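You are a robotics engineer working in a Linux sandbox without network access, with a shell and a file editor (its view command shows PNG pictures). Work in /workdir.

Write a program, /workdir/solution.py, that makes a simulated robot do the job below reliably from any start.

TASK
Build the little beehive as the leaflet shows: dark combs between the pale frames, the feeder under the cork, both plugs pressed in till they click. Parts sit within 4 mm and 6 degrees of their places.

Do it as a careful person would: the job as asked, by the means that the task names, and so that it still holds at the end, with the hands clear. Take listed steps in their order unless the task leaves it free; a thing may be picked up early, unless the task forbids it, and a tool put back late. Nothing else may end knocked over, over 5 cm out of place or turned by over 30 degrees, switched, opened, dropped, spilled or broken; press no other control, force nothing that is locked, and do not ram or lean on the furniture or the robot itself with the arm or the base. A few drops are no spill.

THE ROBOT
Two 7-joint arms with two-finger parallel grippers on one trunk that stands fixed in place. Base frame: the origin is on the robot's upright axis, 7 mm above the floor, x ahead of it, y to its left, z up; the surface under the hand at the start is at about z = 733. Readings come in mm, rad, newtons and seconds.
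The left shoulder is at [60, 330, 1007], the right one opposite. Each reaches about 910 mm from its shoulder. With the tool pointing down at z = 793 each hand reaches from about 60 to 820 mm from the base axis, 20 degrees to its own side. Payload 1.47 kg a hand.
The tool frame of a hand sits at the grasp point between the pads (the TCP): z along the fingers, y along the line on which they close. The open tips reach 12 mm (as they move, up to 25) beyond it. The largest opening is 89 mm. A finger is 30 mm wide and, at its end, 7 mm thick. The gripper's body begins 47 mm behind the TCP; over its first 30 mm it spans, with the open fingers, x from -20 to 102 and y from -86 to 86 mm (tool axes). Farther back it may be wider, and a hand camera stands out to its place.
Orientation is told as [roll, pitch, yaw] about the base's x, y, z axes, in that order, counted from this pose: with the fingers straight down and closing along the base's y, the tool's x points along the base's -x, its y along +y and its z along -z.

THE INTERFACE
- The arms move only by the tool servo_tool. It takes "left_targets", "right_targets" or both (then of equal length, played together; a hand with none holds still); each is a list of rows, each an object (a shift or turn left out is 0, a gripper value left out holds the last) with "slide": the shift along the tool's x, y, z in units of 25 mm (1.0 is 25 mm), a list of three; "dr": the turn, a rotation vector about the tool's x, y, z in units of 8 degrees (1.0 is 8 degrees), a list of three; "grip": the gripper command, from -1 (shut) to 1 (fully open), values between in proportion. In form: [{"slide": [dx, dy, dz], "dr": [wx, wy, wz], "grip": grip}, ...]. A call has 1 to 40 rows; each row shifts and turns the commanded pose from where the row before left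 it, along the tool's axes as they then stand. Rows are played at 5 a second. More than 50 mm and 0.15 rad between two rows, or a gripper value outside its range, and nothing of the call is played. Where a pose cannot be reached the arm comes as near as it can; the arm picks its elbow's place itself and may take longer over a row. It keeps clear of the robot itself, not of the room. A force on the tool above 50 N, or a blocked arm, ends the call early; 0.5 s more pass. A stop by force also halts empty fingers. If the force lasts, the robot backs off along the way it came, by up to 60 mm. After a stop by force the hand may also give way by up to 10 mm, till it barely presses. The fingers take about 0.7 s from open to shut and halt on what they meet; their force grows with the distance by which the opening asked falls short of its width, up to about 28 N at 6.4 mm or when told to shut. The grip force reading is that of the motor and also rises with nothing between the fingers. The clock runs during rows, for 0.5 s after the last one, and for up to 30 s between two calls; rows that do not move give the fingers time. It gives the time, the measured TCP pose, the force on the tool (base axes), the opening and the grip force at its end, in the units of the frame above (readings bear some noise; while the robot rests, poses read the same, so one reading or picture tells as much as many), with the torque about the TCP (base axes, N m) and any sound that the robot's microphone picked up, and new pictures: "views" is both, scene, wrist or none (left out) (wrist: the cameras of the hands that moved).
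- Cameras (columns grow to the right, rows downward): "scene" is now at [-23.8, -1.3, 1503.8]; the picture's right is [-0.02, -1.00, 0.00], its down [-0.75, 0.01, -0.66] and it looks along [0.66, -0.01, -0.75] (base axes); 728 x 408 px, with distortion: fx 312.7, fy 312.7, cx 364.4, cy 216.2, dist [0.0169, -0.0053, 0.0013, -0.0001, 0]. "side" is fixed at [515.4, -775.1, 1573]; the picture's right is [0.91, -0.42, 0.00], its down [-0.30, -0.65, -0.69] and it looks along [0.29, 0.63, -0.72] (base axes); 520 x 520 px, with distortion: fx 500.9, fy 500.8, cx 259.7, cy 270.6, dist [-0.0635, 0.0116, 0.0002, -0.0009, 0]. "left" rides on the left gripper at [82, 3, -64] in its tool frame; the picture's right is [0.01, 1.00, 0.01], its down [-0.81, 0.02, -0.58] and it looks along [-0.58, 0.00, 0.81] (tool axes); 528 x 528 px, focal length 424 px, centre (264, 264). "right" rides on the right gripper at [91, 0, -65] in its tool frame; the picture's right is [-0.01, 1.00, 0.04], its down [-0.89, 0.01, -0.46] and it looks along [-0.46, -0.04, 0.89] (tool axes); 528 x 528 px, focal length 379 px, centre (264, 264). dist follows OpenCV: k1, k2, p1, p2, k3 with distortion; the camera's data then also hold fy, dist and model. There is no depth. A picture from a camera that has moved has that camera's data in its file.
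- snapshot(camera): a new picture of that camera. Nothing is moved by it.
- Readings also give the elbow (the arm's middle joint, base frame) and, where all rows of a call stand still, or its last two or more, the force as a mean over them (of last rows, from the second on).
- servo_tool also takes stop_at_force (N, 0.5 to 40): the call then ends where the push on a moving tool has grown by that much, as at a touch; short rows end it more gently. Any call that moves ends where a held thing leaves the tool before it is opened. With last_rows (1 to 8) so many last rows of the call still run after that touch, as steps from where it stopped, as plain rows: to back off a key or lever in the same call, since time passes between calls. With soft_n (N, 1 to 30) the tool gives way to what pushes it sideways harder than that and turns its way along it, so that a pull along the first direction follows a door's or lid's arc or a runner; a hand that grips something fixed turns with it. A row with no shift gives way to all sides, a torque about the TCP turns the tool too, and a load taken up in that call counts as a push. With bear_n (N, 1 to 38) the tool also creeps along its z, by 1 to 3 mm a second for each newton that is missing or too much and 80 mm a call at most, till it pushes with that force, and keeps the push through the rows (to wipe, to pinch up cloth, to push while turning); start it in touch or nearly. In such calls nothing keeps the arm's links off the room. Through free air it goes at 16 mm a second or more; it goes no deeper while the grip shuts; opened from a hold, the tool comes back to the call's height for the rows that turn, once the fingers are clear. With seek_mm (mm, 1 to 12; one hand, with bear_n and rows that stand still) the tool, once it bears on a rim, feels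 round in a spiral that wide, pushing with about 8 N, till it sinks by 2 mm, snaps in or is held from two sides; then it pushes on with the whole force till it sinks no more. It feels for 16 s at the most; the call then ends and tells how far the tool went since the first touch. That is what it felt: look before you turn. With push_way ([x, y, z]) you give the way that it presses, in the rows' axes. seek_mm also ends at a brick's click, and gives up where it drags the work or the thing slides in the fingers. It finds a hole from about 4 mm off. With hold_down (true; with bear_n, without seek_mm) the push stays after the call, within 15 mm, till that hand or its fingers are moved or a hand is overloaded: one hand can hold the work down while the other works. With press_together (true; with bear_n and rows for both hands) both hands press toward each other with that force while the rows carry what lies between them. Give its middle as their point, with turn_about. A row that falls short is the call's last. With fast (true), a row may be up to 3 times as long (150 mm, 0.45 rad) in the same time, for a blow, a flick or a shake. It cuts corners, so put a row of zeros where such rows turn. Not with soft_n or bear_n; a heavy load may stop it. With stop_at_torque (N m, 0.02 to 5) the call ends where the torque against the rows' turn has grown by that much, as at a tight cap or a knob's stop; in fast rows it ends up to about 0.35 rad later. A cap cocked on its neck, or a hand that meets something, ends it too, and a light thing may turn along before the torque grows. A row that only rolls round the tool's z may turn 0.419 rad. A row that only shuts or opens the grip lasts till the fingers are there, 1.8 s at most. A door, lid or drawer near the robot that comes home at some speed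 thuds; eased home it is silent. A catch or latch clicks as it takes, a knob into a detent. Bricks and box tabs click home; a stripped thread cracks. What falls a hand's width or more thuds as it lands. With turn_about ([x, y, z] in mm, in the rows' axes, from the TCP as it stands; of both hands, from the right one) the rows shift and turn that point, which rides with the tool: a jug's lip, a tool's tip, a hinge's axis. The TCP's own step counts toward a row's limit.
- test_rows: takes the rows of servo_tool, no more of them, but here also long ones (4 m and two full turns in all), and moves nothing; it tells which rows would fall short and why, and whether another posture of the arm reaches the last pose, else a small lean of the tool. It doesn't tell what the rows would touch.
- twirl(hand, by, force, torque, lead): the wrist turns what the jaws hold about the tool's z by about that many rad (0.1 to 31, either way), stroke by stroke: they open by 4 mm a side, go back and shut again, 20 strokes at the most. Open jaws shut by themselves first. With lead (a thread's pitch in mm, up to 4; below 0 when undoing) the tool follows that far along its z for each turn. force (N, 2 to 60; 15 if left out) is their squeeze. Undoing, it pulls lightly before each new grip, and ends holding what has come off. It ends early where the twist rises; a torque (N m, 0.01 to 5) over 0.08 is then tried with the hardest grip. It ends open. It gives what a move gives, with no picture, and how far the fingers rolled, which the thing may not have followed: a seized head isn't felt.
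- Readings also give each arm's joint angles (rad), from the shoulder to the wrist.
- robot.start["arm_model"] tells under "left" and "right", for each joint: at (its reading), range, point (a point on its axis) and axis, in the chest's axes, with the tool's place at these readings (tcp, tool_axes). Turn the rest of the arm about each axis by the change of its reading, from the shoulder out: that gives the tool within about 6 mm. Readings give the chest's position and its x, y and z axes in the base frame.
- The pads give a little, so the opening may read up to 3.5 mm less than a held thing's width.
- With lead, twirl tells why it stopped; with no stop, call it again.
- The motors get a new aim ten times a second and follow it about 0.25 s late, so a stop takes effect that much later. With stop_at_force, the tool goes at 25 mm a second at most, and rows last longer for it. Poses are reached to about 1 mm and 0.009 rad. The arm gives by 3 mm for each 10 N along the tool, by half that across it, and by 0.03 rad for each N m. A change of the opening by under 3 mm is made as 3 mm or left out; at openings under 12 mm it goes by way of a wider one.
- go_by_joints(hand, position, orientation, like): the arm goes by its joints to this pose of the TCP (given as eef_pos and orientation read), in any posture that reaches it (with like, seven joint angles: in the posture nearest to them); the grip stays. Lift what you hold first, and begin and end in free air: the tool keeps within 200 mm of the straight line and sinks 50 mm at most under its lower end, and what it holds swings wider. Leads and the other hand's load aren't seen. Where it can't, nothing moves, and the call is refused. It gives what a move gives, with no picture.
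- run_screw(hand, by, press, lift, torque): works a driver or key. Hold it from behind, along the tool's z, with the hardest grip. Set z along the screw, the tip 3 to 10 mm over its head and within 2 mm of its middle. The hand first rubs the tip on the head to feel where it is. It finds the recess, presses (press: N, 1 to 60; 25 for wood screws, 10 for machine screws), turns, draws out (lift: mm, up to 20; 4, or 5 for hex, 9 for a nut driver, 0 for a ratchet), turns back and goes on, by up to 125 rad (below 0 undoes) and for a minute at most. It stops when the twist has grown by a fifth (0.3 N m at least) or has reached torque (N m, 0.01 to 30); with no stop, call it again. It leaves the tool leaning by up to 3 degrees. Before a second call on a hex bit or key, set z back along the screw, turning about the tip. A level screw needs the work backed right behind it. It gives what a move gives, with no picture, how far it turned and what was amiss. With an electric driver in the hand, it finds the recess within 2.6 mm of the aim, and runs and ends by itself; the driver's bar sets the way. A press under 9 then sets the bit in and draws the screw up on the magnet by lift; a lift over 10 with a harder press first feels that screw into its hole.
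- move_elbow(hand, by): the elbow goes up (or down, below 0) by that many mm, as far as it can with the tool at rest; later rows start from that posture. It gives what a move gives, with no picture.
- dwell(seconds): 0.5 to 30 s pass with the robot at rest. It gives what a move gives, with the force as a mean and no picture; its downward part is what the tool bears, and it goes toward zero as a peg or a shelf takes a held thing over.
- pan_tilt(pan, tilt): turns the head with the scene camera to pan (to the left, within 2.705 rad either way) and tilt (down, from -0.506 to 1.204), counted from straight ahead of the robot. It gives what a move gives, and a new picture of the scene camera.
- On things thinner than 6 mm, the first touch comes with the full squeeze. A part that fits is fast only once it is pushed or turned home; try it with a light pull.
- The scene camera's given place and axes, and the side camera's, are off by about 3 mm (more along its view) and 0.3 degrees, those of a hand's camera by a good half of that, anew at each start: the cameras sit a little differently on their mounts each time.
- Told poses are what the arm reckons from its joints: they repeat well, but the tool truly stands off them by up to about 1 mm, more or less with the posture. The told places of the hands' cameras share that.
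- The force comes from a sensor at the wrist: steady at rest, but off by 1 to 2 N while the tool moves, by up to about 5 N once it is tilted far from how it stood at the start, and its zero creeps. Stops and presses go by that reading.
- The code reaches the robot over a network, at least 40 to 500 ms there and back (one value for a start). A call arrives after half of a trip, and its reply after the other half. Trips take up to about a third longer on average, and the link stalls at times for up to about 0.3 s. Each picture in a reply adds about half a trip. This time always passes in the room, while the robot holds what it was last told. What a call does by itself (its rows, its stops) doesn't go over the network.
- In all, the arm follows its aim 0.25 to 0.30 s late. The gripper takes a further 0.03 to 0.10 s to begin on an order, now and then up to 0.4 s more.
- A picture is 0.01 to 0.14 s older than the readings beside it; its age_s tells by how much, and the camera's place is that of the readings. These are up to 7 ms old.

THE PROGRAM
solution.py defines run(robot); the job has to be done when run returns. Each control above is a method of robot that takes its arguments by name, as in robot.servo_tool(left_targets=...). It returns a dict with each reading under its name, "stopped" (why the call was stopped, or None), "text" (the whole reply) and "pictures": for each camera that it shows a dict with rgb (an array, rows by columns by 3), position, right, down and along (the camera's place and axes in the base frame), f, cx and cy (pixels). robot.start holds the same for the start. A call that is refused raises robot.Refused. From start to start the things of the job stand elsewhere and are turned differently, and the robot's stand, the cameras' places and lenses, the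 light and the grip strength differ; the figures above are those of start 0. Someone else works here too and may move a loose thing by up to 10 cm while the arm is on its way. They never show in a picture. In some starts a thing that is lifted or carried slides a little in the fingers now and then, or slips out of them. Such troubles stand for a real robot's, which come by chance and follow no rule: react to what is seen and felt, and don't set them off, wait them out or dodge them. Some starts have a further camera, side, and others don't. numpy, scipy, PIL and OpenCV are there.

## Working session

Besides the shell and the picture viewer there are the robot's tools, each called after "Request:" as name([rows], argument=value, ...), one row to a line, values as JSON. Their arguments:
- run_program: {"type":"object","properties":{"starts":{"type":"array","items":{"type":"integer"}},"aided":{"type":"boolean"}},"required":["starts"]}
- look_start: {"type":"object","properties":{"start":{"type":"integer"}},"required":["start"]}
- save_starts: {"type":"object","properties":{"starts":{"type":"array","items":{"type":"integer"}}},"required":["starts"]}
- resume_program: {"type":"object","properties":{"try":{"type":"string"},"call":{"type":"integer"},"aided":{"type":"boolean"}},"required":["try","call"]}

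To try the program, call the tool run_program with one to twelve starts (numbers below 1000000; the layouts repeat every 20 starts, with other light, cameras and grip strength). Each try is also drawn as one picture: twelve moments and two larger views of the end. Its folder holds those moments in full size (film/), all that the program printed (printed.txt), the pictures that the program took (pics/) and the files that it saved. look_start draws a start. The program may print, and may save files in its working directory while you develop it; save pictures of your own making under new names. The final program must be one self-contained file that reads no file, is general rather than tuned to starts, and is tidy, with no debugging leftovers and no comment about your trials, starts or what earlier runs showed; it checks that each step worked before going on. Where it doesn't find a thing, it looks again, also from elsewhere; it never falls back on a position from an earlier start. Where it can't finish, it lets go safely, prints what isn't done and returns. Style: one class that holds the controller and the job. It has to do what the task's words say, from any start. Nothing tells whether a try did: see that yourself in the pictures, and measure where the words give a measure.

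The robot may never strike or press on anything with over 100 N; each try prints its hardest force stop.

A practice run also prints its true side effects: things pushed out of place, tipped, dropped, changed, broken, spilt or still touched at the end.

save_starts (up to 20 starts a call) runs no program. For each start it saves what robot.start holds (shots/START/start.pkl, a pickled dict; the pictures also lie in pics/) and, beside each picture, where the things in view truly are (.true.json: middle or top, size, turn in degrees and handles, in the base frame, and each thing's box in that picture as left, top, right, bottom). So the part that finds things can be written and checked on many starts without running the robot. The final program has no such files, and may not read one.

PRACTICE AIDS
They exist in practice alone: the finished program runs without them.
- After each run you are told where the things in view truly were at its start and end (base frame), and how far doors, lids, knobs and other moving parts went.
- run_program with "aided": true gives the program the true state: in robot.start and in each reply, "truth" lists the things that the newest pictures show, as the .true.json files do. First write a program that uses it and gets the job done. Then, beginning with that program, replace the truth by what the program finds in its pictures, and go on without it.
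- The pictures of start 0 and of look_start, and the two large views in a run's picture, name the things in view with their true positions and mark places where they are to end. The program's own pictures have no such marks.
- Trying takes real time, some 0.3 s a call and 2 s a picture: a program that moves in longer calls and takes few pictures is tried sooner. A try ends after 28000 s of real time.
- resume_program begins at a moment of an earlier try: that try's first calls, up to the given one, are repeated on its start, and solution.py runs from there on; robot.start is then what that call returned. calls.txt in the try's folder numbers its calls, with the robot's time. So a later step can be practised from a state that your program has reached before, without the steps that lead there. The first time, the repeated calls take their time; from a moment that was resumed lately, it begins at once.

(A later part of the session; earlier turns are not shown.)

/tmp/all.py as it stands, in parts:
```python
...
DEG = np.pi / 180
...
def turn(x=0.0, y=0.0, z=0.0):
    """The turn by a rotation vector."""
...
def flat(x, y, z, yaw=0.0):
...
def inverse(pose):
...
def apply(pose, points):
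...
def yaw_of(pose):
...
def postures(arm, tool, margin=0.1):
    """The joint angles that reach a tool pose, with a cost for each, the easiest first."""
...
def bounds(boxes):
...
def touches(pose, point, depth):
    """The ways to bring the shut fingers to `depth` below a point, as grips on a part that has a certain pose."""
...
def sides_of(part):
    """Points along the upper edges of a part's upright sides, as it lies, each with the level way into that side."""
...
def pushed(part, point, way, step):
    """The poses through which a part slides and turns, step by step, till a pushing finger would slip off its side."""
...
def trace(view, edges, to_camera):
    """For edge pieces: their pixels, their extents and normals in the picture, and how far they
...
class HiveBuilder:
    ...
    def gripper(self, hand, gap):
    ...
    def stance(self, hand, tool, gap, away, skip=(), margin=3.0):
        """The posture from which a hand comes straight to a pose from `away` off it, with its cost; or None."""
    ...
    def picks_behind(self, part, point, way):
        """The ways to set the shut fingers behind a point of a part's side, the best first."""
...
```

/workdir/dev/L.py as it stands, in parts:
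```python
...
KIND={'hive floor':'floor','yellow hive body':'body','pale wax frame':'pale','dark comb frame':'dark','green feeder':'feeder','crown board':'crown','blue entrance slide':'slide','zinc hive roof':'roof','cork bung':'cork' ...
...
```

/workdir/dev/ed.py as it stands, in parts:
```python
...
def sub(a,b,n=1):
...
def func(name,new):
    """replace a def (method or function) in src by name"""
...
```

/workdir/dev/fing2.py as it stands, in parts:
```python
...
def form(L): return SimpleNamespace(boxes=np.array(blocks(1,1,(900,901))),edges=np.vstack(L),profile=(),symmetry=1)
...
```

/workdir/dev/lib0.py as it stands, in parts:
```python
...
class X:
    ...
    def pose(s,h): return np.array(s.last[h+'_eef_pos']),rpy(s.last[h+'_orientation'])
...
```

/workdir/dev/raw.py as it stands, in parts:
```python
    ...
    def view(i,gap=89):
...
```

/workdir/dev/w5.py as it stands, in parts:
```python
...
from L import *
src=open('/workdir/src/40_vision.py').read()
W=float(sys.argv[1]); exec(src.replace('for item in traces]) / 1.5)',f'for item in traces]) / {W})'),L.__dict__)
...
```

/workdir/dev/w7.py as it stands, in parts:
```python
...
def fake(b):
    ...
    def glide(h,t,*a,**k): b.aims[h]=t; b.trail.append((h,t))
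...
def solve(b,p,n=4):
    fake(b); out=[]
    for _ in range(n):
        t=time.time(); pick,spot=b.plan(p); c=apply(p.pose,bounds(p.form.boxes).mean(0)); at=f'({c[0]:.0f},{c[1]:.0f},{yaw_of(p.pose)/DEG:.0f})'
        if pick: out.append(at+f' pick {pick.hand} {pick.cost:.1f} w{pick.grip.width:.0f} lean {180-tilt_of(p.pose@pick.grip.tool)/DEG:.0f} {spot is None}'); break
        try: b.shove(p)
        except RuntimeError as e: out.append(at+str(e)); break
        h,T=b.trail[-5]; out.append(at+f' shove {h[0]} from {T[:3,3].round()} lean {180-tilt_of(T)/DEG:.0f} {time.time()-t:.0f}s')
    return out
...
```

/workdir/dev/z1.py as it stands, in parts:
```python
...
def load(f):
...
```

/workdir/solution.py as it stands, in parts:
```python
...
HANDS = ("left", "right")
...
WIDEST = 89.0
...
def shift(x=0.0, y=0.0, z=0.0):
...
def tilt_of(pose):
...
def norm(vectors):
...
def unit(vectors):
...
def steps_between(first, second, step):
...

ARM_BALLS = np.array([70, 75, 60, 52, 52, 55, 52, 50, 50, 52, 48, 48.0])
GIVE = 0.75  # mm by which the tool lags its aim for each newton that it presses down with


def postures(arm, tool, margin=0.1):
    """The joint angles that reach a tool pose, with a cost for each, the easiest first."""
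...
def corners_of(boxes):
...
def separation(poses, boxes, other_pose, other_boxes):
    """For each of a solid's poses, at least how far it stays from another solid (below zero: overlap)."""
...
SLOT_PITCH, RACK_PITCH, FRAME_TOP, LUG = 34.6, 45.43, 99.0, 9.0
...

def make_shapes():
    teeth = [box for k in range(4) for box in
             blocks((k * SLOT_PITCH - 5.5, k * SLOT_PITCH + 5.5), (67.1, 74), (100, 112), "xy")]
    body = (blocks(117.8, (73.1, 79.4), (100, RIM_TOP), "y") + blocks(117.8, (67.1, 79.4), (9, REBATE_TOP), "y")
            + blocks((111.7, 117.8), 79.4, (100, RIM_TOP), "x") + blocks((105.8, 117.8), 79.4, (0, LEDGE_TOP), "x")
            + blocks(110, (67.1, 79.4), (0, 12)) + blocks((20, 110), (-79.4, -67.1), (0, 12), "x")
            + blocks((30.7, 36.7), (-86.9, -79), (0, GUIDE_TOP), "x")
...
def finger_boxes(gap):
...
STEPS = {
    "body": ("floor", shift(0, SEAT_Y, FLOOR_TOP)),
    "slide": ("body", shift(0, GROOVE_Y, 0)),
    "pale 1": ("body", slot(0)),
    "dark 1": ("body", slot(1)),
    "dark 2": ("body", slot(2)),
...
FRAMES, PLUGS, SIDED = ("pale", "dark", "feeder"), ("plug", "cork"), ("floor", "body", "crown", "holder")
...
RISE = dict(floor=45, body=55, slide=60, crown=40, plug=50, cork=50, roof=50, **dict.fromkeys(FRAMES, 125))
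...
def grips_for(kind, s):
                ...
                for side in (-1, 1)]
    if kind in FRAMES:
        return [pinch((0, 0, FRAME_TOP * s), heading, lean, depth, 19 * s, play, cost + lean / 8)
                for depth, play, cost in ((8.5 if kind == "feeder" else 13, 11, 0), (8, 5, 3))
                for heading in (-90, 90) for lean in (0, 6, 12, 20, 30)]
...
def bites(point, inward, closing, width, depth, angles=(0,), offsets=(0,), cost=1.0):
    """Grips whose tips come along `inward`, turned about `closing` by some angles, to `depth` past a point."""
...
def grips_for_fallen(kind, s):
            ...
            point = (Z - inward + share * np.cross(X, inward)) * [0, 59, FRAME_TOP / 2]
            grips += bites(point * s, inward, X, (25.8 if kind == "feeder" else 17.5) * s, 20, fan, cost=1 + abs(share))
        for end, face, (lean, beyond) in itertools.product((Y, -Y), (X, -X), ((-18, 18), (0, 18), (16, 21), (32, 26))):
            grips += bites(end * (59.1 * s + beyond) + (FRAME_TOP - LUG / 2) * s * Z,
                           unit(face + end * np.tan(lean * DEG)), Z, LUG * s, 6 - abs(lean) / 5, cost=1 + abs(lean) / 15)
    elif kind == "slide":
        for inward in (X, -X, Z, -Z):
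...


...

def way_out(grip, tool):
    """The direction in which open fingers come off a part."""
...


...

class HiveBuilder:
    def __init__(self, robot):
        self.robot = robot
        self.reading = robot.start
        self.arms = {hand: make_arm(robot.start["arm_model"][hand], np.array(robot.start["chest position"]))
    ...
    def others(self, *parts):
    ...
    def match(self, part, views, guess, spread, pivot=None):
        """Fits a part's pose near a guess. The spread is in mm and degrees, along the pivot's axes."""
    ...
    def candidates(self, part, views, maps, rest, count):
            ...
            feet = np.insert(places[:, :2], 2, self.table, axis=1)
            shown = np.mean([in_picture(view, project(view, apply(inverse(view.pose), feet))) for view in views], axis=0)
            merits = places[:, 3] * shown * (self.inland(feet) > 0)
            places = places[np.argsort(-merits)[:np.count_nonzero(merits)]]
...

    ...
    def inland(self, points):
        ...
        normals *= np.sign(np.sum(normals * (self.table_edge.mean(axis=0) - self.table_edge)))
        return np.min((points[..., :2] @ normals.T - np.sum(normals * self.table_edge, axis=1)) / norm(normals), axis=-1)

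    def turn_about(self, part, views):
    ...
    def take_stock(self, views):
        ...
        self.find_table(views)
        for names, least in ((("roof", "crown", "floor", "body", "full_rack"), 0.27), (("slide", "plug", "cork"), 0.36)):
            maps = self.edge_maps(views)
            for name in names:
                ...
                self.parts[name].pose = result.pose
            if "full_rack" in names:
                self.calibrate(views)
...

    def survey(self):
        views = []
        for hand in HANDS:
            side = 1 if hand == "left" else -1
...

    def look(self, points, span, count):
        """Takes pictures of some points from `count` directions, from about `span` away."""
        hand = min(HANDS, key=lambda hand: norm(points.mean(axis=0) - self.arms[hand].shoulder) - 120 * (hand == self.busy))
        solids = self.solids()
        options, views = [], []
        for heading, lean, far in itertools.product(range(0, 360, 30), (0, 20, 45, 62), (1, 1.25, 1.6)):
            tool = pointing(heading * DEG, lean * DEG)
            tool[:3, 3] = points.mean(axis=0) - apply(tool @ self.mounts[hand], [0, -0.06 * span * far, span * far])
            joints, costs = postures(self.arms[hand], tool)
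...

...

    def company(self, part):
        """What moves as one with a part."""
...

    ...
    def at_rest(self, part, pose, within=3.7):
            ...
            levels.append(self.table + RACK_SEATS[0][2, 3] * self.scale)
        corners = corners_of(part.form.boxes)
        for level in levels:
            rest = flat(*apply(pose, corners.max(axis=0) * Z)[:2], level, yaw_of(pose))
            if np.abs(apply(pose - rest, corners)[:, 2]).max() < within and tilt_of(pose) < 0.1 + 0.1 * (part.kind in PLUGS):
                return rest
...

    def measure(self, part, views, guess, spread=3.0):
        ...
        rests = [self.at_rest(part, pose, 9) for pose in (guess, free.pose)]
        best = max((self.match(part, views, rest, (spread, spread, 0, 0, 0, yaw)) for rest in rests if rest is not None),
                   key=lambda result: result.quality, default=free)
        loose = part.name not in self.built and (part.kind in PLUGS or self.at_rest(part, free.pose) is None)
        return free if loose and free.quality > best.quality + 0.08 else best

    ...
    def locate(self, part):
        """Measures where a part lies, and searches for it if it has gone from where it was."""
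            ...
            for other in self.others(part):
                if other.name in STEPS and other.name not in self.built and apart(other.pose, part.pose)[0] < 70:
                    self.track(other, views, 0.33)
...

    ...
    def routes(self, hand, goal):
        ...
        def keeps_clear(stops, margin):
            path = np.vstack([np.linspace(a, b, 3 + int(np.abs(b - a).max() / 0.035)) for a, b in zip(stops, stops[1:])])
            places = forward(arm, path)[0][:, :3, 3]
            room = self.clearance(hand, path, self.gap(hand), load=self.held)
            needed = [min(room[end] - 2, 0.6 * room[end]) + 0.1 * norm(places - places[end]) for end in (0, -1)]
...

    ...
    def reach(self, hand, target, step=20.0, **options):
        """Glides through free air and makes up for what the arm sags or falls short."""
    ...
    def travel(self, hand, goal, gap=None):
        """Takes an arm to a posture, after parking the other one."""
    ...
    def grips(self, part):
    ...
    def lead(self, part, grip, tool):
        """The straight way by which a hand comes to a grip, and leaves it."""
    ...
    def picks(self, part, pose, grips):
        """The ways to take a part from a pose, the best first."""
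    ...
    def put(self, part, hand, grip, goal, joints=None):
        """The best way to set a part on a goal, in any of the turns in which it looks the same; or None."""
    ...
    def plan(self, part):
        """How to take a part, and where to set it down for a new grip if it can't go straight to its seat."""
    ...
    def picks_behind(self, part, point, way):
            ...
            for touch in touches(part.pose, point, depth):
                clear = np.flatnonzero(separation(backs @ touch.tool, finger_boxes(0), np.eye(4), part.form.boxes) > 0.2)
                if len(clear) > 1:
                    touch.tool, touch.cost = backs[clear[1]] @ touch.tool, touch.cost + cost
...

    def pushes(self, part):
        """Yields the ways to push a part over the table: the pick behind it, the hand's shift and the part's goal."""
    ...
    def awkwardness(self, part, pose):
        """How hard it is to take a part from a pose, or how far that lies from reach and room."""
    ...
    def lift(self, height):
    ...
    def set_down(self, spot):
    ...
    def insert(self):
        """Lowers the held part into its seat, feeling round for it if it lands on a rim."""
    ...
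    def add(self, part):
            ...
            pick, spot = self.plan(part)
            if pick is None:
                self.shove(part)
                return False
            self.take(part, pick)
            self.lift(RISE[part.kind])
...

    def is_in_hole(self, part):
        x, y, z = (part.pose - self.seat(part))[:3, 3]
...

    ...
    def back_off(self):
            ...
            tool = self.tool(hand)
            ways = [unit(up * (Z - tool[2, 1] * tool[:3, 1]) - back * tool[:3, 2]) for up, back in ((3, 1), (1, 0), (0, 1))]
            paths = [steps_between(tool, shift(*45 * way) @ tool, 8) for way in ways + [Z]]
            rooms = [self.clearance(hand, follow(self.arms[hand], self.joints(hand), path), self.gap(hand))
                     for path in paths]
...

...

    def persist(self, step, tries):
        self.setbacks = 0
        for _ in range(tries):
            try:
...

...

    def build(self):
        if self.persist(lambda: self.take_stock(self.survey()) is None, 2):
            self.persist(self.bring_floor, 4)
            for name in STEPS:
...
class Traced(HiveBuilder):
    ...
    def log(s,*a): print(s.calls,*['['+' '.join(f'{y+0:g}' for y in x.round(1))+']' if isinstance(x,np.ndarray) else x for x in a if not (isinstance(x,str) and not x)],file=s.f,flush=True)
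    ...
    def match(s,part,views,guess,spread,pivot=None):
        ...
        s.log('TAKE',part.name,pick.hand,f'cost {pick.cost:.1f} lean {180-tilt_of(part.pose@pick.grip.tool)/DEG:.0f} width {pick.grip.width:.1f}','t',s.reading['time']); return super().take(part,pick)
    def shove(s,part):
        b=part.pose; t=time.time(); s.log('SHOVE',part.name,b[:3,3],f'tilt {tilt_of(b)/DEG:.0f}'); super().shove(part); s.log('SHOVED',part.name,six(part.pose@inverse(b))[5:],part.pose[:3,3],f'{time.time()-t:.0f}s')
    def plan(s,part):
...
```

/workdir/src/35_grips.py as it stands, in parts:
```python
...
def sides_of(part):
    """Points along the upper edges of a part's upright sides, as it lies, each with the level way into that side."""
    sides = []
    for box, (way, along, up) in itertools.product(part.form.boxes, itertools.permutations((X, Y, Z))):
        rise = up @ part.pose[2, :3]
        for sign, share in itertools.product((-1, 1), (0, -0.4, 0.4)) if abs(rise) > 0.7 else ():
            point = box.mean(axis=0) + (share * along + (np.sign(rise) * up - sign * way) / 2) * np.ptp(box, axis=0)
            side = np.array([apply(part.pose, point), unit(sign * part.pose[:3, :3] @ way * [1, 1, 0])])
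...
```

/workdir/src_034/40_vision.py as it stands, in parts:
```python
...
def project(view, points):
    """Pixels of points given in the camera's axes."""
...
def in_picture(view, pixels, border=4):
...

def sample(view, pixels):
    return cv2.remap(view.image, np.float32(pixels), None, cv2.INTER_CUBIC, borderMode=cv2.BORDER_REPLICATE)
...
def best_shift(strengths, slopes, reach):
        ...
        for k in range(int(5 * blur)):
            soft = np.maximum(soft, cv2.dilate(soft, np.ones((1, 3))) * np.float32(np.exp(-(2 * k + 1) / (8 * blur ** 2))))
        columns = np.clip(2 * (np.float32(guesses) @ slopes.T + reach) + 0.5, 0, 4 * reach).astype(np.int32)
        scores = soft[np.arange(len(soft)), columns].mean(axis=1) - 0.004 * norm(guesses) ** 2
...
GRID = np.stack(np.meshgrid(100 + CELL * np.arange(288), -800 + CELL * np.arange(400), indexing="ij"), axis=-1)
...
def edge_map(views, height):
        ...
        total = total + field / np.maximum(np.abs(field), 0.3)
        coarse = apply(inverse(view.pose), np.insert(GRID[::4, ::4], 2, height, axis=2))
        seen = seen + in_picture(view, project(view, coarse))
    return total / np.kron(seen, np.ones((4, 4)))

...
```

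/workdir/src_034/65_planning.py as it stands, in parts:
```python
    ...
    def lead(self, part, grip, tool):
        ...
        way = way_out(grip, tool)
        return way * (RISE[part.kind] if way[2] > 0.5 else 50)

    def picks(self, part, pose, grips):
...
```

```bash
cd /workdir && cat > dev/fin.py <<'E'
from L import *
for d in sorted(glob.glob(f'/workdir/runs/{sys.argv[1]}*')):
    try: D=pickle.load(open(d+'/trace.pkl','rb'))
    except Exception as e: continue
    if 'built.' not in open(d+'/printed.txt').read(): continue
    last={}
    for v in D['vs']:
        T={t['name']:t for t in v['truth'] or []}
        last.update(T)
    if not last: continue
    B=last['yellow hive body']; 
    if d.endswith(sys.argv[2] if len(sys.argv)>2 else 'x'): print(B)
    M=inverse(flat(*B['centre'],B['turn']*DEG)) if 'turn' in B else inverse(flat(*B['centre'],B['yaw']*DEG))
    print(d[-12:],*[f"{KIND[n]} {apply(M,last[n]['centre']).round(1)}" for n in ('hive floor','zinc hive roof','crown board','blue entrance slide','green feeder')],round(D['states'][-1]['scale'],3))
E
ls runs | cut -c1-3 | uniq -c | tail -14 | tr '\n' ' '; dev/py fin.py 027 60 | cut -c1-400
```

```text
      1 020       1 021       1 022       1 023       8 024       8 025      12 026      10 027       1 029       1 030       8 031      12 032      12 033      10 034 /027_start68 floor [  0.2  -8.9 -64. ] roof [-0.1  4.5 75. ] crown [-1.  4. 61.] slide [  1.  -74.2 -29. ] feeder [82.2  5.2  3. ] 0.963
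/027_start72 floor [  0.5  -9.  -66. ] roof [-1.7  6.1 78. ] crown [-0.7  5.  64. ] slide [ -0.  -77.1 -30. ] feeder [85.4  5.5  3. ] 1.0
/027_start75 floor [ -1.5  -9.3 -64. ] roof [-1.  5. 74.] crown [-0.1  5.4 61. ] slide [ -1.  -74.3 -30. ] feeder [82.3  5.6  3. ] 0.966
/027_start77 floor [  0.2  -8.1 -62. ] roof [-1.5  5.2 72. ] crown [-0.6  4.1 59. ] slide [ -0.5 -71.3 -29. ] feeder [79.9  4.7  3. ] 0.936
/027_start78 floor [  0.4  -9.2 -62. ] roof [-0.7  5.6 73. ] crown [-1.3  4.8 60. ] slide [  1.9 -73.9 -29. ] feeder [81.3  5.   3. ] 0.943
/027_start79 floor [  1.1 -10.1 -66. ] roof [ 0.4  5.  78. ] crown [-0.6  5.1 64. ] slide [ -0.7 -77.2 -31. ] feeder [86.7  4.5  3. ] 1.004
```

```bash
cd /workdir && sh dev/build.sh && awk 'length>120{print FILENAME":"FNR": "length}' src/*.py; grep -n '\b89\b' src/*.py | cut -c1-150; cat dev/build.sh; cat dev/ed.py; cat > dev/unused.py <<'E'
import ast,re,collections
s=open('/workdir/solution.py').read(); t=ast.parse(s)
c=collections.Counter(re.findall(r'\w+',s))
for n in ast.walk(t):
    if isinstance(n,ast.FunctionDef):
        if c[n.name]<2: print('func',n.name)
        names=collections.Counter(x.id for x in ast.walk(n) if isinstance(x,ast.Name) and isinstance(x.ctx,ast.Load))
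        for a in n.args.args:
            if a.arg not in names and a.arg!='self': print('arg',n.name,a.arg)
        for x in ast.walk(n):
            if isinstance(x,ast.Name) and isinstance(x.ctx,ast.Store) and x.id not in names and x.id!='_': print('local',n.name,x.id)
        if not ast.get_docstring(n) and n.end_lineno-n.lineno>6: print('nodoc',n.name,n.end_lineno-n.lineno)
for n in t.body:
    if isinstance(n,ast.Assign):
        for x in ast.walk(n.targets[0]):
            if isinstance(x,ast.Name) and c[x.id]<2: print('const',x.id)
E
dev/py unused.py; cat /tmp/a.txt; python3 -m pyflakes --version; python3 -m pycodestyle --version
```

```text
src/35_grips.py:99: 121
src/40_vision.py:80: 123
src/55_seeing.py:56: 121
src/55_seeing.py:162: 121
src/55_seeing.py:210: 121
src/55_seeing.py:240: 124
src/55_seeing.py:291: 125
src/55_seeing.py:300: 121
src/60_moving.py:43: 121
src/65_planning.py:104: 121
src/80_job.py:94: 124
src/10_geometry.py:19:WIDEST = 89.0
src/30_parts.py:97:            + blocks((24.5, 36.7), (-89.6, -86.7), (0, 26.7), "x") + teeth)
src/30_parts.py:106:    rack = (blocks(140.5, 79, (0, 5)) + blocks(138.4, (64.8, 77), (89, 103.5), "y")
src/30_parts.py:119:        roof=shape(blocks(128, 89.3, (40, ROOF_TOP)) + blocks(127, 88.2, (0, 42))
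src/30_parts.py:133:    return np.interp(gap, [0, 20, 40, 60, 89], [24.1, 24.9, 23.7, 20.7, 12.1])
src/35_grips.py:71:        spans = [(x, 0, 17.6 * s, abs(x) / 8) for x in (0, -20, 20)] + [(0, 90, 89.2 * s, 4)]
#!/bin/sh
cd /workdir && cat src/[1-8]*.py > solution.py
[ -n "$1" ] && cat "$@" >> solution.py
python3 -c "import ast;ast.parse(open('/workdir/solution.py').read())"
import glob
def sub(a,b,n=1):
    hits=[(f,open(f).read()) for f in sorted(glob.glob('/workdir/src/*.py'))+['/workdir/dev/trace.py']]
    c=sum(s.count(a) for f,s in hits)
    assert c==n,(c,a)
    for f,s in hits:
        if a in s: open(f,'w').write(s.replace(a,b))
def func(name,new):
    """replace a def (method or function) in src by name"""
    import re
    done=0
    for f in sorted(glob.glob('/workdir/src/*.py')):
        L=open(f).read().split('\n')
        for i,l in enumerate(L):
            m=re.match(r'( {0,4})def '+name+r'\(',l)
            if m:
                ind=len(m.group(1)); j=i+1
                while j<len(L) and (not L[j].strip() or len(L[j])-len(L[j].lstrip())>ind): j+=1
                while not L[j-1].strip(): j-=1
                new_l=new.strip('\n').split('\n') if new.strip() else []
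                L[i:j+(0 if new_l else 1)]=new_l; open(f,'w').write('\n'.join(L)); done+=1; break
    assert done==1,(name,done)
nodoc make_shapes 35
func __init__
nodoc __init__ 17
nodoc survey 8
nodoc persist 10
nodoc build 9
nodoc raised 8
5 plug tilt 180 room 21 OK 0  17s
8 plug tilt 180 room 32 OK 0  20s
14 plug tilt 180 room 5 OK 0  11s
python3.13: No module named pyflakes
python3.13: No module named pycodestyle
```

```bash
cd /workdir && cat > dev/e2.py <<'E'
from ed import *
sub('''            grips += bites(point * s, inward, X, (25.8 if kind == "feeder" else 17.5) * s, 20, fan, cost=1 + abs(share))
''','''            grips += bites(point * s, inward, X, thickness, 20, fan, cost=1 + abs(share))
''')
sub('''    if kind in FRAMES:
        for inward, share in itertools''','''    if kind in FRAMES:
        thickness = (25.8 if kind == "feeder" else 17.5) * s
        for inward, share in itertools''')
sub('''            grips += bites(end * (59.1 * s + beyond) + (FRAME_TOP - LUG / 2) * s * Z,
                           unit(face + end * np.tan(lean * DEG)), Z, LUG * s, 6 - abs(lean) / 5, cost=1 + abs(lean) / 15)
''','''            lug = end * (59.1 * s + beyond) + (FRAME_TOP - LUG / 2) * s * Z
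            inward = unit(face + end * np.tan(lean * DEG))
            grips += bites(lug, inward, Z, LUG * s, 6 - abs(lean) / 5, cost=1 + abs(lean) / 15)
''')
sub('''            soft = np.maximum(soft, cv2.dilate(soft, np.ones((1, 3))) * np.float32(np.exp(-(2 * k + 1) / (8 * blur ** 2))))
''','''            fading = np.float32(np.exp(-(2 * k + 1) / (8 * blur ** 2)))
            soft = np.maximum(soft, cv2.dilate(soft, np.ones((1, 3))) * fading)
''')
sub('''            shown = np.mean([in_picture(view, project(view, apply(inverse(view.pose), feet))) for view in views], axis=0)
''','''            shown = np.mean([shows(view, feet) for view in views], axis=0)
''')
sub('''        coarse = apply(inverse(view.pose), np.insert(GRID[::4, ::4], 2, height, axis=2))
        seen = seen + in_picture(view, project(view, coarse))
''','''        seen = seen + shows(view, np.insert(GRID[::4, ::4], 2, height, axis=2))
''')
sub('''def sample(view, pixels):''','''def shows(view, points):
    return in_picture(view, project(view, apply(inverse(view.pose), points)))


def sample(view, pixels):''')
sub('''        return np.min((points[..., :2] @ normals.T - np.sum(normals * self.table_edge, axis=1)) / norm(normals), axis=-1)
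''','''        depths = points[..., :2] @ normals.T - np.sum(normals * self.table_edge, axis=1)
        return np.min(depths / norm(normals), axis=-1)
''')
sub('''        for names, least in ((("roof", "crown", "floor", "body", "full_rack"), 0.27), (("slide", "plug", "cork"), 0.36)):
''','''        large, small = ("roof", "crown", "floor", "body", "full_rack"), ("slide", "plug", "cork")
        for names, least in ((large, 0.27), (small, 0.36)):
''')
sub('''            if "full_rack" in names:''','''            if names is large:''')
sub('''        hand = min(HANDS, key=lambda hand: norm(points.mean(axis=0) - self.arms[hand].shoulder) - 120 * (hand == self.busy))
        solids = self.solids()
''','''        middle, solids = points.mean(axis=0), self.solids()
        hand = min(HANDS, key=lambda hand: norm(middle - self.arms[hand].shoulder) - 120 * (hand == self.busy))
''')
sub('''tool[:3, 3] = points.mean(axis=0) - apply(''','''tool[:3, 3] = middle - apply(''')
sub('''        corners = corners_of(part.form.boxes)
        for level in levels:''','''        corners = corners_of(part.form.boxes)
        upright = tilt_of(pose) < (0.2 if part.kind in PLUGS else 0.1)
        for level in levels:''')
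sub('''            if np.abs(apply(pose - rest, corners)[:, 2]).max() < within and tilt_of(pose) < 0.1 + 0.1 * (part.kind in PLUGS):''',
'''            if upright and np.abs(apply(pose - rest, corners)[:, 2]).max() < within:''')
sub('''        best = max((self.match(part, views, rest, (spread, spread, 0, 0, 0, yaw)) for rest in rests if rest is not None),
                   key=lambda result: result.quality, default=free)
''','''        level = (spread, spread, 0, 0, 0, yaw)
        best = max((self.match(part, views, rest, level) for rest in rests if rest is not None),
                   key=lambda result: result.quality, default=free)
''')
sub('''            path = np.vstack([np.linspace(a, b, 3 + int(np.abs(b - a).max() / 0.035)) for a, b in zip(stops, stops[1:])])
''','''            path = np.vstack([np.linspace(a, b, 3 + int(np.abs(b - a).max() / 0.035))
                              for a, b in zip(stops, stops[1:])])
''')
sub('''                clear = np.flatnonzero(separation(backs @ touch.tool, finger_boxes(0), np.eye(4), part.form.boxes) > 0.2)
''','''                gaps = separation(backs @ touch.tool, finger_boxes(0), np.eye(4), part.form.boxes)
                clear = np.flatnonzero(gaps > 0.2)
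''')
sub('''            ways = [unit(up * (Z - tool[2, 1] * tool[:3, 1]) - back * tool[:3, 2]) for up, back in ((3, 1), (1, 0), (0, 1))]
            paths = [steps_between(tool, shift(*45 * way) @ tool, 8) for way in ways + [Z]]
''','''            up, back = Z - tool[2, 1] * tool[:3, 1], -tool[:3, 2]
            paths = [steps_between(tool, shift(*45 * unit(way)) @ tool, 8) for way in (3 * up + back, up, back, Z)]
''')
sub('[0, 20, 40, 60, 89]','[0, 20, 40, 60, WIDEST]')
sub('''ARM_BALLS = np.array([70, 75, 60, 52, 52, 55, 52, 50, 50, 52, 48, 48.0])
GIVE = 0.75  # mm by which the tool lags its aim for each newton that it presses down with


''','')
sub('''WIDEST = 89.0
''','''WIDEST = 89.0  # the fingers' largest opening
GIVE = 0.75  # mm by which the tool lags its aim for each newton that it presses down with
ARM_BALLS = np.array([70, 75, 60, 52, 52, 55, 52, 50, 50, 52, 48, 48.0])  # radii, from the shoulder to the wrist
''')
sub('''def make_shapes():
''','''def make_shapes():
    """The parts of the kit and the things round them, by kind."""
''')
sub('''    def survey(self):
''','''    def survey(self):
        """Takes pictures of the whole table, each hand of its own half."""
''')
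sub('''    def persist(self, step, tries):
''','''    def persist(self, step, tries):
        """Repeats a step till it reports success, backing off after each setback. Tells whether it did."""
''')
sub('''    def build(self):
''','''    def build(self):
        """Does the leaflet's steps in their order, and stops at one that can't be done."""
''')
sub('''class HiveBuilder:
''','''class HiveBuilder:
    """Keeps a model of the things on the table, and puts the hive together with one hand at a time."""

''')
func('shove','''
    def shove(self, part, pushes):
        """Pushes a part that no hand can take to where it lies best."""
        pick, stroke, goal = pushes[np.argmin([self.awkwardness(part, goal) + 0.2 * norm(stroke) + 3 * pick.cost
                                               for pick, stroke, goal in pushes])]
        hand, tool = pick.hand, part.pose @ pick.grip.tool
        self.travel(hand, pick.joints, 0)
        self.reach(hand, shift(z=4) @ tool, 4, stop_at_force=6)
        self.glide(hand, shift(z=-8) @ tool, 1.5, stop_at_force=3)
        self.glide(hand, shift(*stroke) @ self.aims[hand], 5, stop_at_force=20)
        part.pose = goal
        self.glide(hand, shift(*-4 * unit(stroke)) @ self.aims[hand], 2)
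        self.glide(hand, shift(*self.lead(part, pick.grip, tool)) @ self.aims[hand], 10)
''')
sub('''            if pick is None:
                self.shove(part)
                return False
''','''            if pick is None:
                self.free(part)
                return False
''')
sub('''    def is_in_hole(self, part):''','''    def free(self, part):
        """Brings a part that no hand can take into the open: by a push, or by setting a loose neighbour aside."""
        if pushes := list(self.pushes(part)):
            return self.shove(part, pushes)
        neighbours = [other for other in self.others(part) if self.is_loose(other)
                      and other.pose[2, 3] < self.table + 5 and gap_between(part, other, other.pose) < 60]
        for other in sorted(neighbours, key=lambda other: gap_between(part, other, other.pose)):
            self.locate(other)
            spots = [spot for spot in self.spots(other, np.eye(4)) if gap_between(part, other, spot) > 80]
            for pick, spot in itertools.product(self.picks(other, other.pose, self.grips(other))[:8], spots):
                if self.put(other, pick.hand, pick.grip, spot):
                    self.take(other, pick)
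                    self.lift(RISE[other.kind])
                    return self.set_down(spot)
        raise RuntimeError(f"no hand can get at the {part.name}")

    def is_in_hole(self, part):''')
sub('''    def company(self, part):''','''    def is_loose(self, part):
        return part.name in STEPS and part.name not in self.built

    def company(self, part):''')
sub('''if other.name in STEPS and other.name not in self.built and apart''','''if self.is_loose(other) and apart''')
sub('''def way_out(grip, tool):''','''def gap_between(part, other, pose):
    """How far a part lies from another one in a certain pose."""
    return separation(pose, other.form.boxes, part.pose, part.form.boxes)[0]


def way_out(grip, tool):''')
sub('''    def shove(s,part):
        b=part.pose; t=time.time(); s.log('SHOVE',part.name,b[:3,3],f'tilt {tilt_of(b)/DEG:.0f}'); super().shove(part);''','''    def free(s,part):
        b=part.pose; t=time.time(); s.log('SHOVE',part.name,b[:3,3],f'tilt {tilt_of(b)/DEG:.0f}'); super().free(part);''')
for f in ('60_moving','80_job'):
    p=f'/workdir/src/{f}.py'; s=open(p).read(); open(p,'w').write('\n'+s.lstrip('\n'))
p='/workdir/src/45_cloud.py'; s=open(p).read(); print(repr(s[:10]),repr(open('/workdir/src/40_vision.py').read()[-10:]))
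open(p,'w').write('\n'+s)
E
dev/py e2.py; sh dev/build.sh; awk 'length>120{print FILENAME":"FNR": "length}' src/*.py; grep -n -B3 -A1 '# -----' solution.py | awk -F'[-:]' '{printf "%s", (length($0)-length($1)-1==0?"_":($0=="--"?"\n":"x"))}'; echo; cat > dev/z3.py <<'E'
from z1 import *
for c in sys.argv[1:]:
    b,p=load(f'/tmp/mc_{c}.pkl'); fake(b); b.locate=b.lift=lambda *a:None
    b.pushes=lambda p:[]
    def take(o,k): b.o=o; print('take',o.name,k.hand,round(k.cost,1))
    def sd(s): print(' from',b.o.pose[:2,3],'to',s[:2,3]); b.o.pose=s
    b.take,b.set_down=take,sd
    for _ in range(3):
        t=time.time(); pick,spot=b.plan(p)
        if pick: print(c,'pick',pick.cost); break
        try: b.free(p)
        except RuntimeError as e: print(c,e); break
E
sed -i 's/try: b.shove(p)/try: b.free(p)/' dev/w7.py; dev/py z3.py plug4 plug10 frame32
```

```text
'# --------' ', :3].T]\n\n'
x__x_
x__x_
x__x_
x__xx
x__x_
x__x_
x__x_
x__x_
___x_
xx_x_
xx_x_
x__x_
xx_x_
xx_x_
x__x_
xx_x_
xx_x_
plug4 no hand can get at the plug
plug10 pick 2.0046274483180078
take crown left 1.1
 from [818.13  49.08] to [430. 405.]
frame32 pick 3.8284327505536444
```

```bash
cd /workdir && sed -i '1d' src/45_cloud.py && sed -i '$d' src/45_cloud.py && (echo; cat src/45_cloud.py) > /tmp/x && cp /tmp/x src/45_cloud.py; cat dev/y4.py; cat > dev/z4.py <<'E'
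from z1 import *
b,p=load(f'/tmp/mc_{sys.argv[1]}.pkl')
print(inverse(b.parts['body'].pose)@p.pose, b.parts['body'].pose[:2,3],yaw_of(b.parts['body'].pose)/DEG)
for point,way in sides_of(p):
    print(point,way,len(b.picks_behind(p,point,way)),[len(pushed(p,point,way,10*apply(turn(z=a*DEG),way))) for a in range(-60,61,20)])
E
dev/py z4.py plug4
```

```text
from L import *
ims=[]
for a in sys.argv[1:]:
    tag,name,call=a.split(','); r=Run(tag)
    k=[k for k,m in enumerate(r.ms) if r.vs[m['views'][-1]]['call']<=int(call) and m['name']==name][-1]
    ims+=(r.show(k)*2)[:2]
while len(ims)%4 and len(ims)>4: ims.append(ims[0]*0)
cv2.imwrite('../v/a.png',np.vstack([np.hstack(ims[i:i+4]) for i in range(0,len(ims),4)]))
[[  -0.     -0.78   -0.63 -133.75]
 [   0.     -0.63    0.78  -17.37]
 [  -1.      0.      0.    -10.35]
 [   0.      0.      0.      1.  ]] [434.55  43.34] -96.50208230405325
[437.25 183.18 749.75] [ 0.54 -0.84  0.  ] 15 [1, 1, 2, 3, 5, 1, 1]
[438.99 180.45 749.75] [-0.54  0.84  0.  ] 0 [1, 1, 5, 3, 2, 1, 1]
[442.57 184.64 749.75] [-0.84 -0.54 -0.  ] 15 [1, 1, 25, 25, 25, 1, 1]
[433.67 178.99 749.75] [0.84 0.54 0.  ] 0 [1, 1, 4, 25, 4, 1, 1]
[448.97 191.93 753.9 ] [ 0.54 -0.84  0.  ] 23 [1, 1, 1, 3, 2, 1, 1]
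[451.89 187.33 753.9 ] [-0.54  0.84  0.  ] 0 [1, 1, 2, 3, 1, 1, 1]
[455.01 184.35 749.76] [-0.84 -0.54 -0.  ] 12 [1, 1, 1, 4, 3, 1, 1]
[447.6  196.02 749.76] [-0.84 -0.54 -0.  ] 21 [1, 1, 3, 4, 1, 1, 1]
[446.27 178.81 749.76] [0.84 0.54 0.  ] 0 [1, 1, 2, 3, 4, 1, 1]
[438.86 190.47 749.76] [0.84 0.54 0.  ] 0 [1, 1, 4, 3, 2, 1, 1]
```

```bash
cd /workdir && cat > dev/e3.py <<'E'
from ed import *
sub('''each with the level way into that side."""
    sides = []
''','''each with the level way into that side."""
    if part.kind in PLUGS:
        top = apply(part.pose, bounds(part.form.boxes).mean(axis=0)) + 7 * Z
        return [(top, apply(turn(z=heading * DEG), X)) for heading in range(0, 360, 40)]
    sides = []
''')
E
dev/py e3.py; (timeout 550 dev/py mc.py cork 0 1 2 3 4 5 6 7 8 9 > /tmp/b.txt 2>&1 &); timeout 550 dev/py mc.py plug 4 20 21 22 23 24 25; cat /tmp/b.txt
```

```text
4 plug tilt 90 room 15 FAIL 1 ['(442,185,32) shove l from [426. 209. 768.] lean 50 12s', '(471,174,32)no hand can get at the plug'] 22s
20 plug tilt 90 room 50 OK 0  18s
21 plug tilt 180 room 19 OK 0  18s
22 plug tilt 90 room 44 OK 0  14s
23 plug tilt 69 room 33 OK 0  42s
24 plug tilt 90 room 24 OK 1  44s
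25 plug tilt 69 room 25 OK 0  63s
0 cork tilt 90 room 5 OK 0  12s
1 cork tilt 90 room 15 OK 1  111s
2 cork tilt 90 room 50 OK 0  22s
3 cork tilt 90 room 50 OK 0  37s
4 cork tilt 180 room 34 OK 1  34s
```

```bash
cd /workdir && cat >> dev/z4.py <<'E'
for pick,stroke,goal in b.pushes(p): print(pick.hand,stroke,round(180-tilt_of(p.pose@pick.grip.tool)/DEG))
for o in b.others(p):
    if o.name in ('floor','rack','holder','roof','cork'): print(o.name,o.pose[:2,3],round(yaw_of(o.pose)/DEG))
point,way=sides_of(p)[0]
for t in touches(p.pose,point-way*25,12):
    T=p.pose@t.tool
    R={o.name:separation(T,b.gripper('left',0),o.pose,o.form.boxes)[0] for o in b.others(p)}; n=min(R,key=R.get)
    if R[n]>-3: print(T[:3,2],n,R[n].round(1),len(postures(b.arms['left'],T)[0]),b.stance('left',T,0,50*Z,[p],0) is not None)
E
dev/py z4.py plug4 | tail -n +5; cat /tmp/b.txt
```

```text
[442.49 184.59 750.72] [1. 0. 0.] 0 [1, 1, 25, 25, 25, 1, 1]
[442.49 184.59 750.72] [0.77 0.64 0.  ] 0 [1, 1, 25, 25, 25, 1, 1]
[442.49 184.59 750.72] [0.17 0.98 0.  ] 0 [1, 1, 25, 25, 25, 1, 1]
[442.49 184.59 750.72] [-0.5   0.87  0.  ] 0 [1, 1, 25, 25, 25, 1, 1]
[442.49 184.59 750.72] [-0.94  0.34  0.  ] 0 [1, 1, 25, 25, 25, 1, 1]
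[442.49 184.59 750.72] [-0.94 -0.34  0.  ] 13 [1, 1, 25, 25, 25, 1, 1]
[442.49 184.59 750.72] [-0.5  -0.87  0.  ] 23 [1, 1, 25, 25, 25, 1, 1]
[442.49 184.59 750.72] [ 0.17 -0.98  0.  ] 25 [1, 1, 25, 25, 25, 1, 1]
[442.49 184.59 750.72] [ 0.77 -0.64  0.  ] 15 [1, 1, 25, 25, 25, 1, 1]
left [-60.   0.   0.] 50
left [ 28.19 -10.26   0.  ] 50
roof [722.57 427.89] 83
floor [420.  45.] -97
rack [ 629.34 -239.99] 93
cork [565.75 465.8 ] 0
holder [529.79 290.97] -87
[-0.76 -0.44 -0.47] body -0.3 41 False
[-0.38 -0.66 -0.64] body 3.8 101 False
[-0.44 -0.76 -0.47] body 4.5 83 False
[-0.   -0.77 -0.64] body 4.4 135 False
[-0.   -0.88 -0.47] body 5.1 115 False
[ 0.38 -0.66 -0.64] body 2.5 239 False
[ 0.44 -0.76 -0.47] body 5.1 213 False
[ 0.76 -0.44 -0.47] body 3.0 82 False
0 cork tilt 90 room 5 OK 0  12s
1 cork tilt 90 room 15 OK 1  111s
2 cork tilt 90 room 50 OK 0  22s
3 cork tilt 90 room 50 OK 0  37s
4 cork tilt 180 room 34 OK 1  34s
```

```bash
cd /workdir && cat > dev/e4.py <<'E'
from ed import *
sub('''        return way * (RISE[part.kind] if way[2] > 0.5 else 50)
''','''        return way * (RISE[part.kind] if way[2] > 0.5 else 50) - 20 * (part.kind in PLUGS) * tool[:3, 2]
''')
E
dev/py e4.py; pkill -f mc.py; (timeout 550 dev/py mc.py cork 6 7 8 9 10 11 12 13 > /tmp/b.txt 2>&1 &); timeout 550 dev/py mc.py plug 4 26 27 28 29 30; cat /tmp/b.txt
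```

```text
4 plug tilt 90 room 15 OK 1  54s
26 plug tilt 180 room 50 OK 0  36s
27 plug tilt 90 room 49 OK 0  37s
28 plug tilt 90 room 0 FAIL 0 ['(575,64,138)no hand can get at the plug'] 10s
29 plug tilt 69 room 3 OK 0  54s
30 plug tilt 180 room 7 OK 0  21s
6 cork tilt 90 room 45 OK 0  58s
7 cork tilt 90 room 2 OK 0  14s
8 cork tilt 180 room 42 OK 0  11s
9 cork tilt 90 room 50 OK 0  56s
```

```bash
cd /workdir && pkill -f mc.py; sed -i '$d' dev/drops2.py && echo 'SEED,COUNT,WEIGHTS=0,2,[0,0,0,0,0,0,0,0,0,1,1,0]' >> dev/drops2.py && sh dev/build.sh dev/trace.py dev/drops2.py
```

```text
(no output)
```

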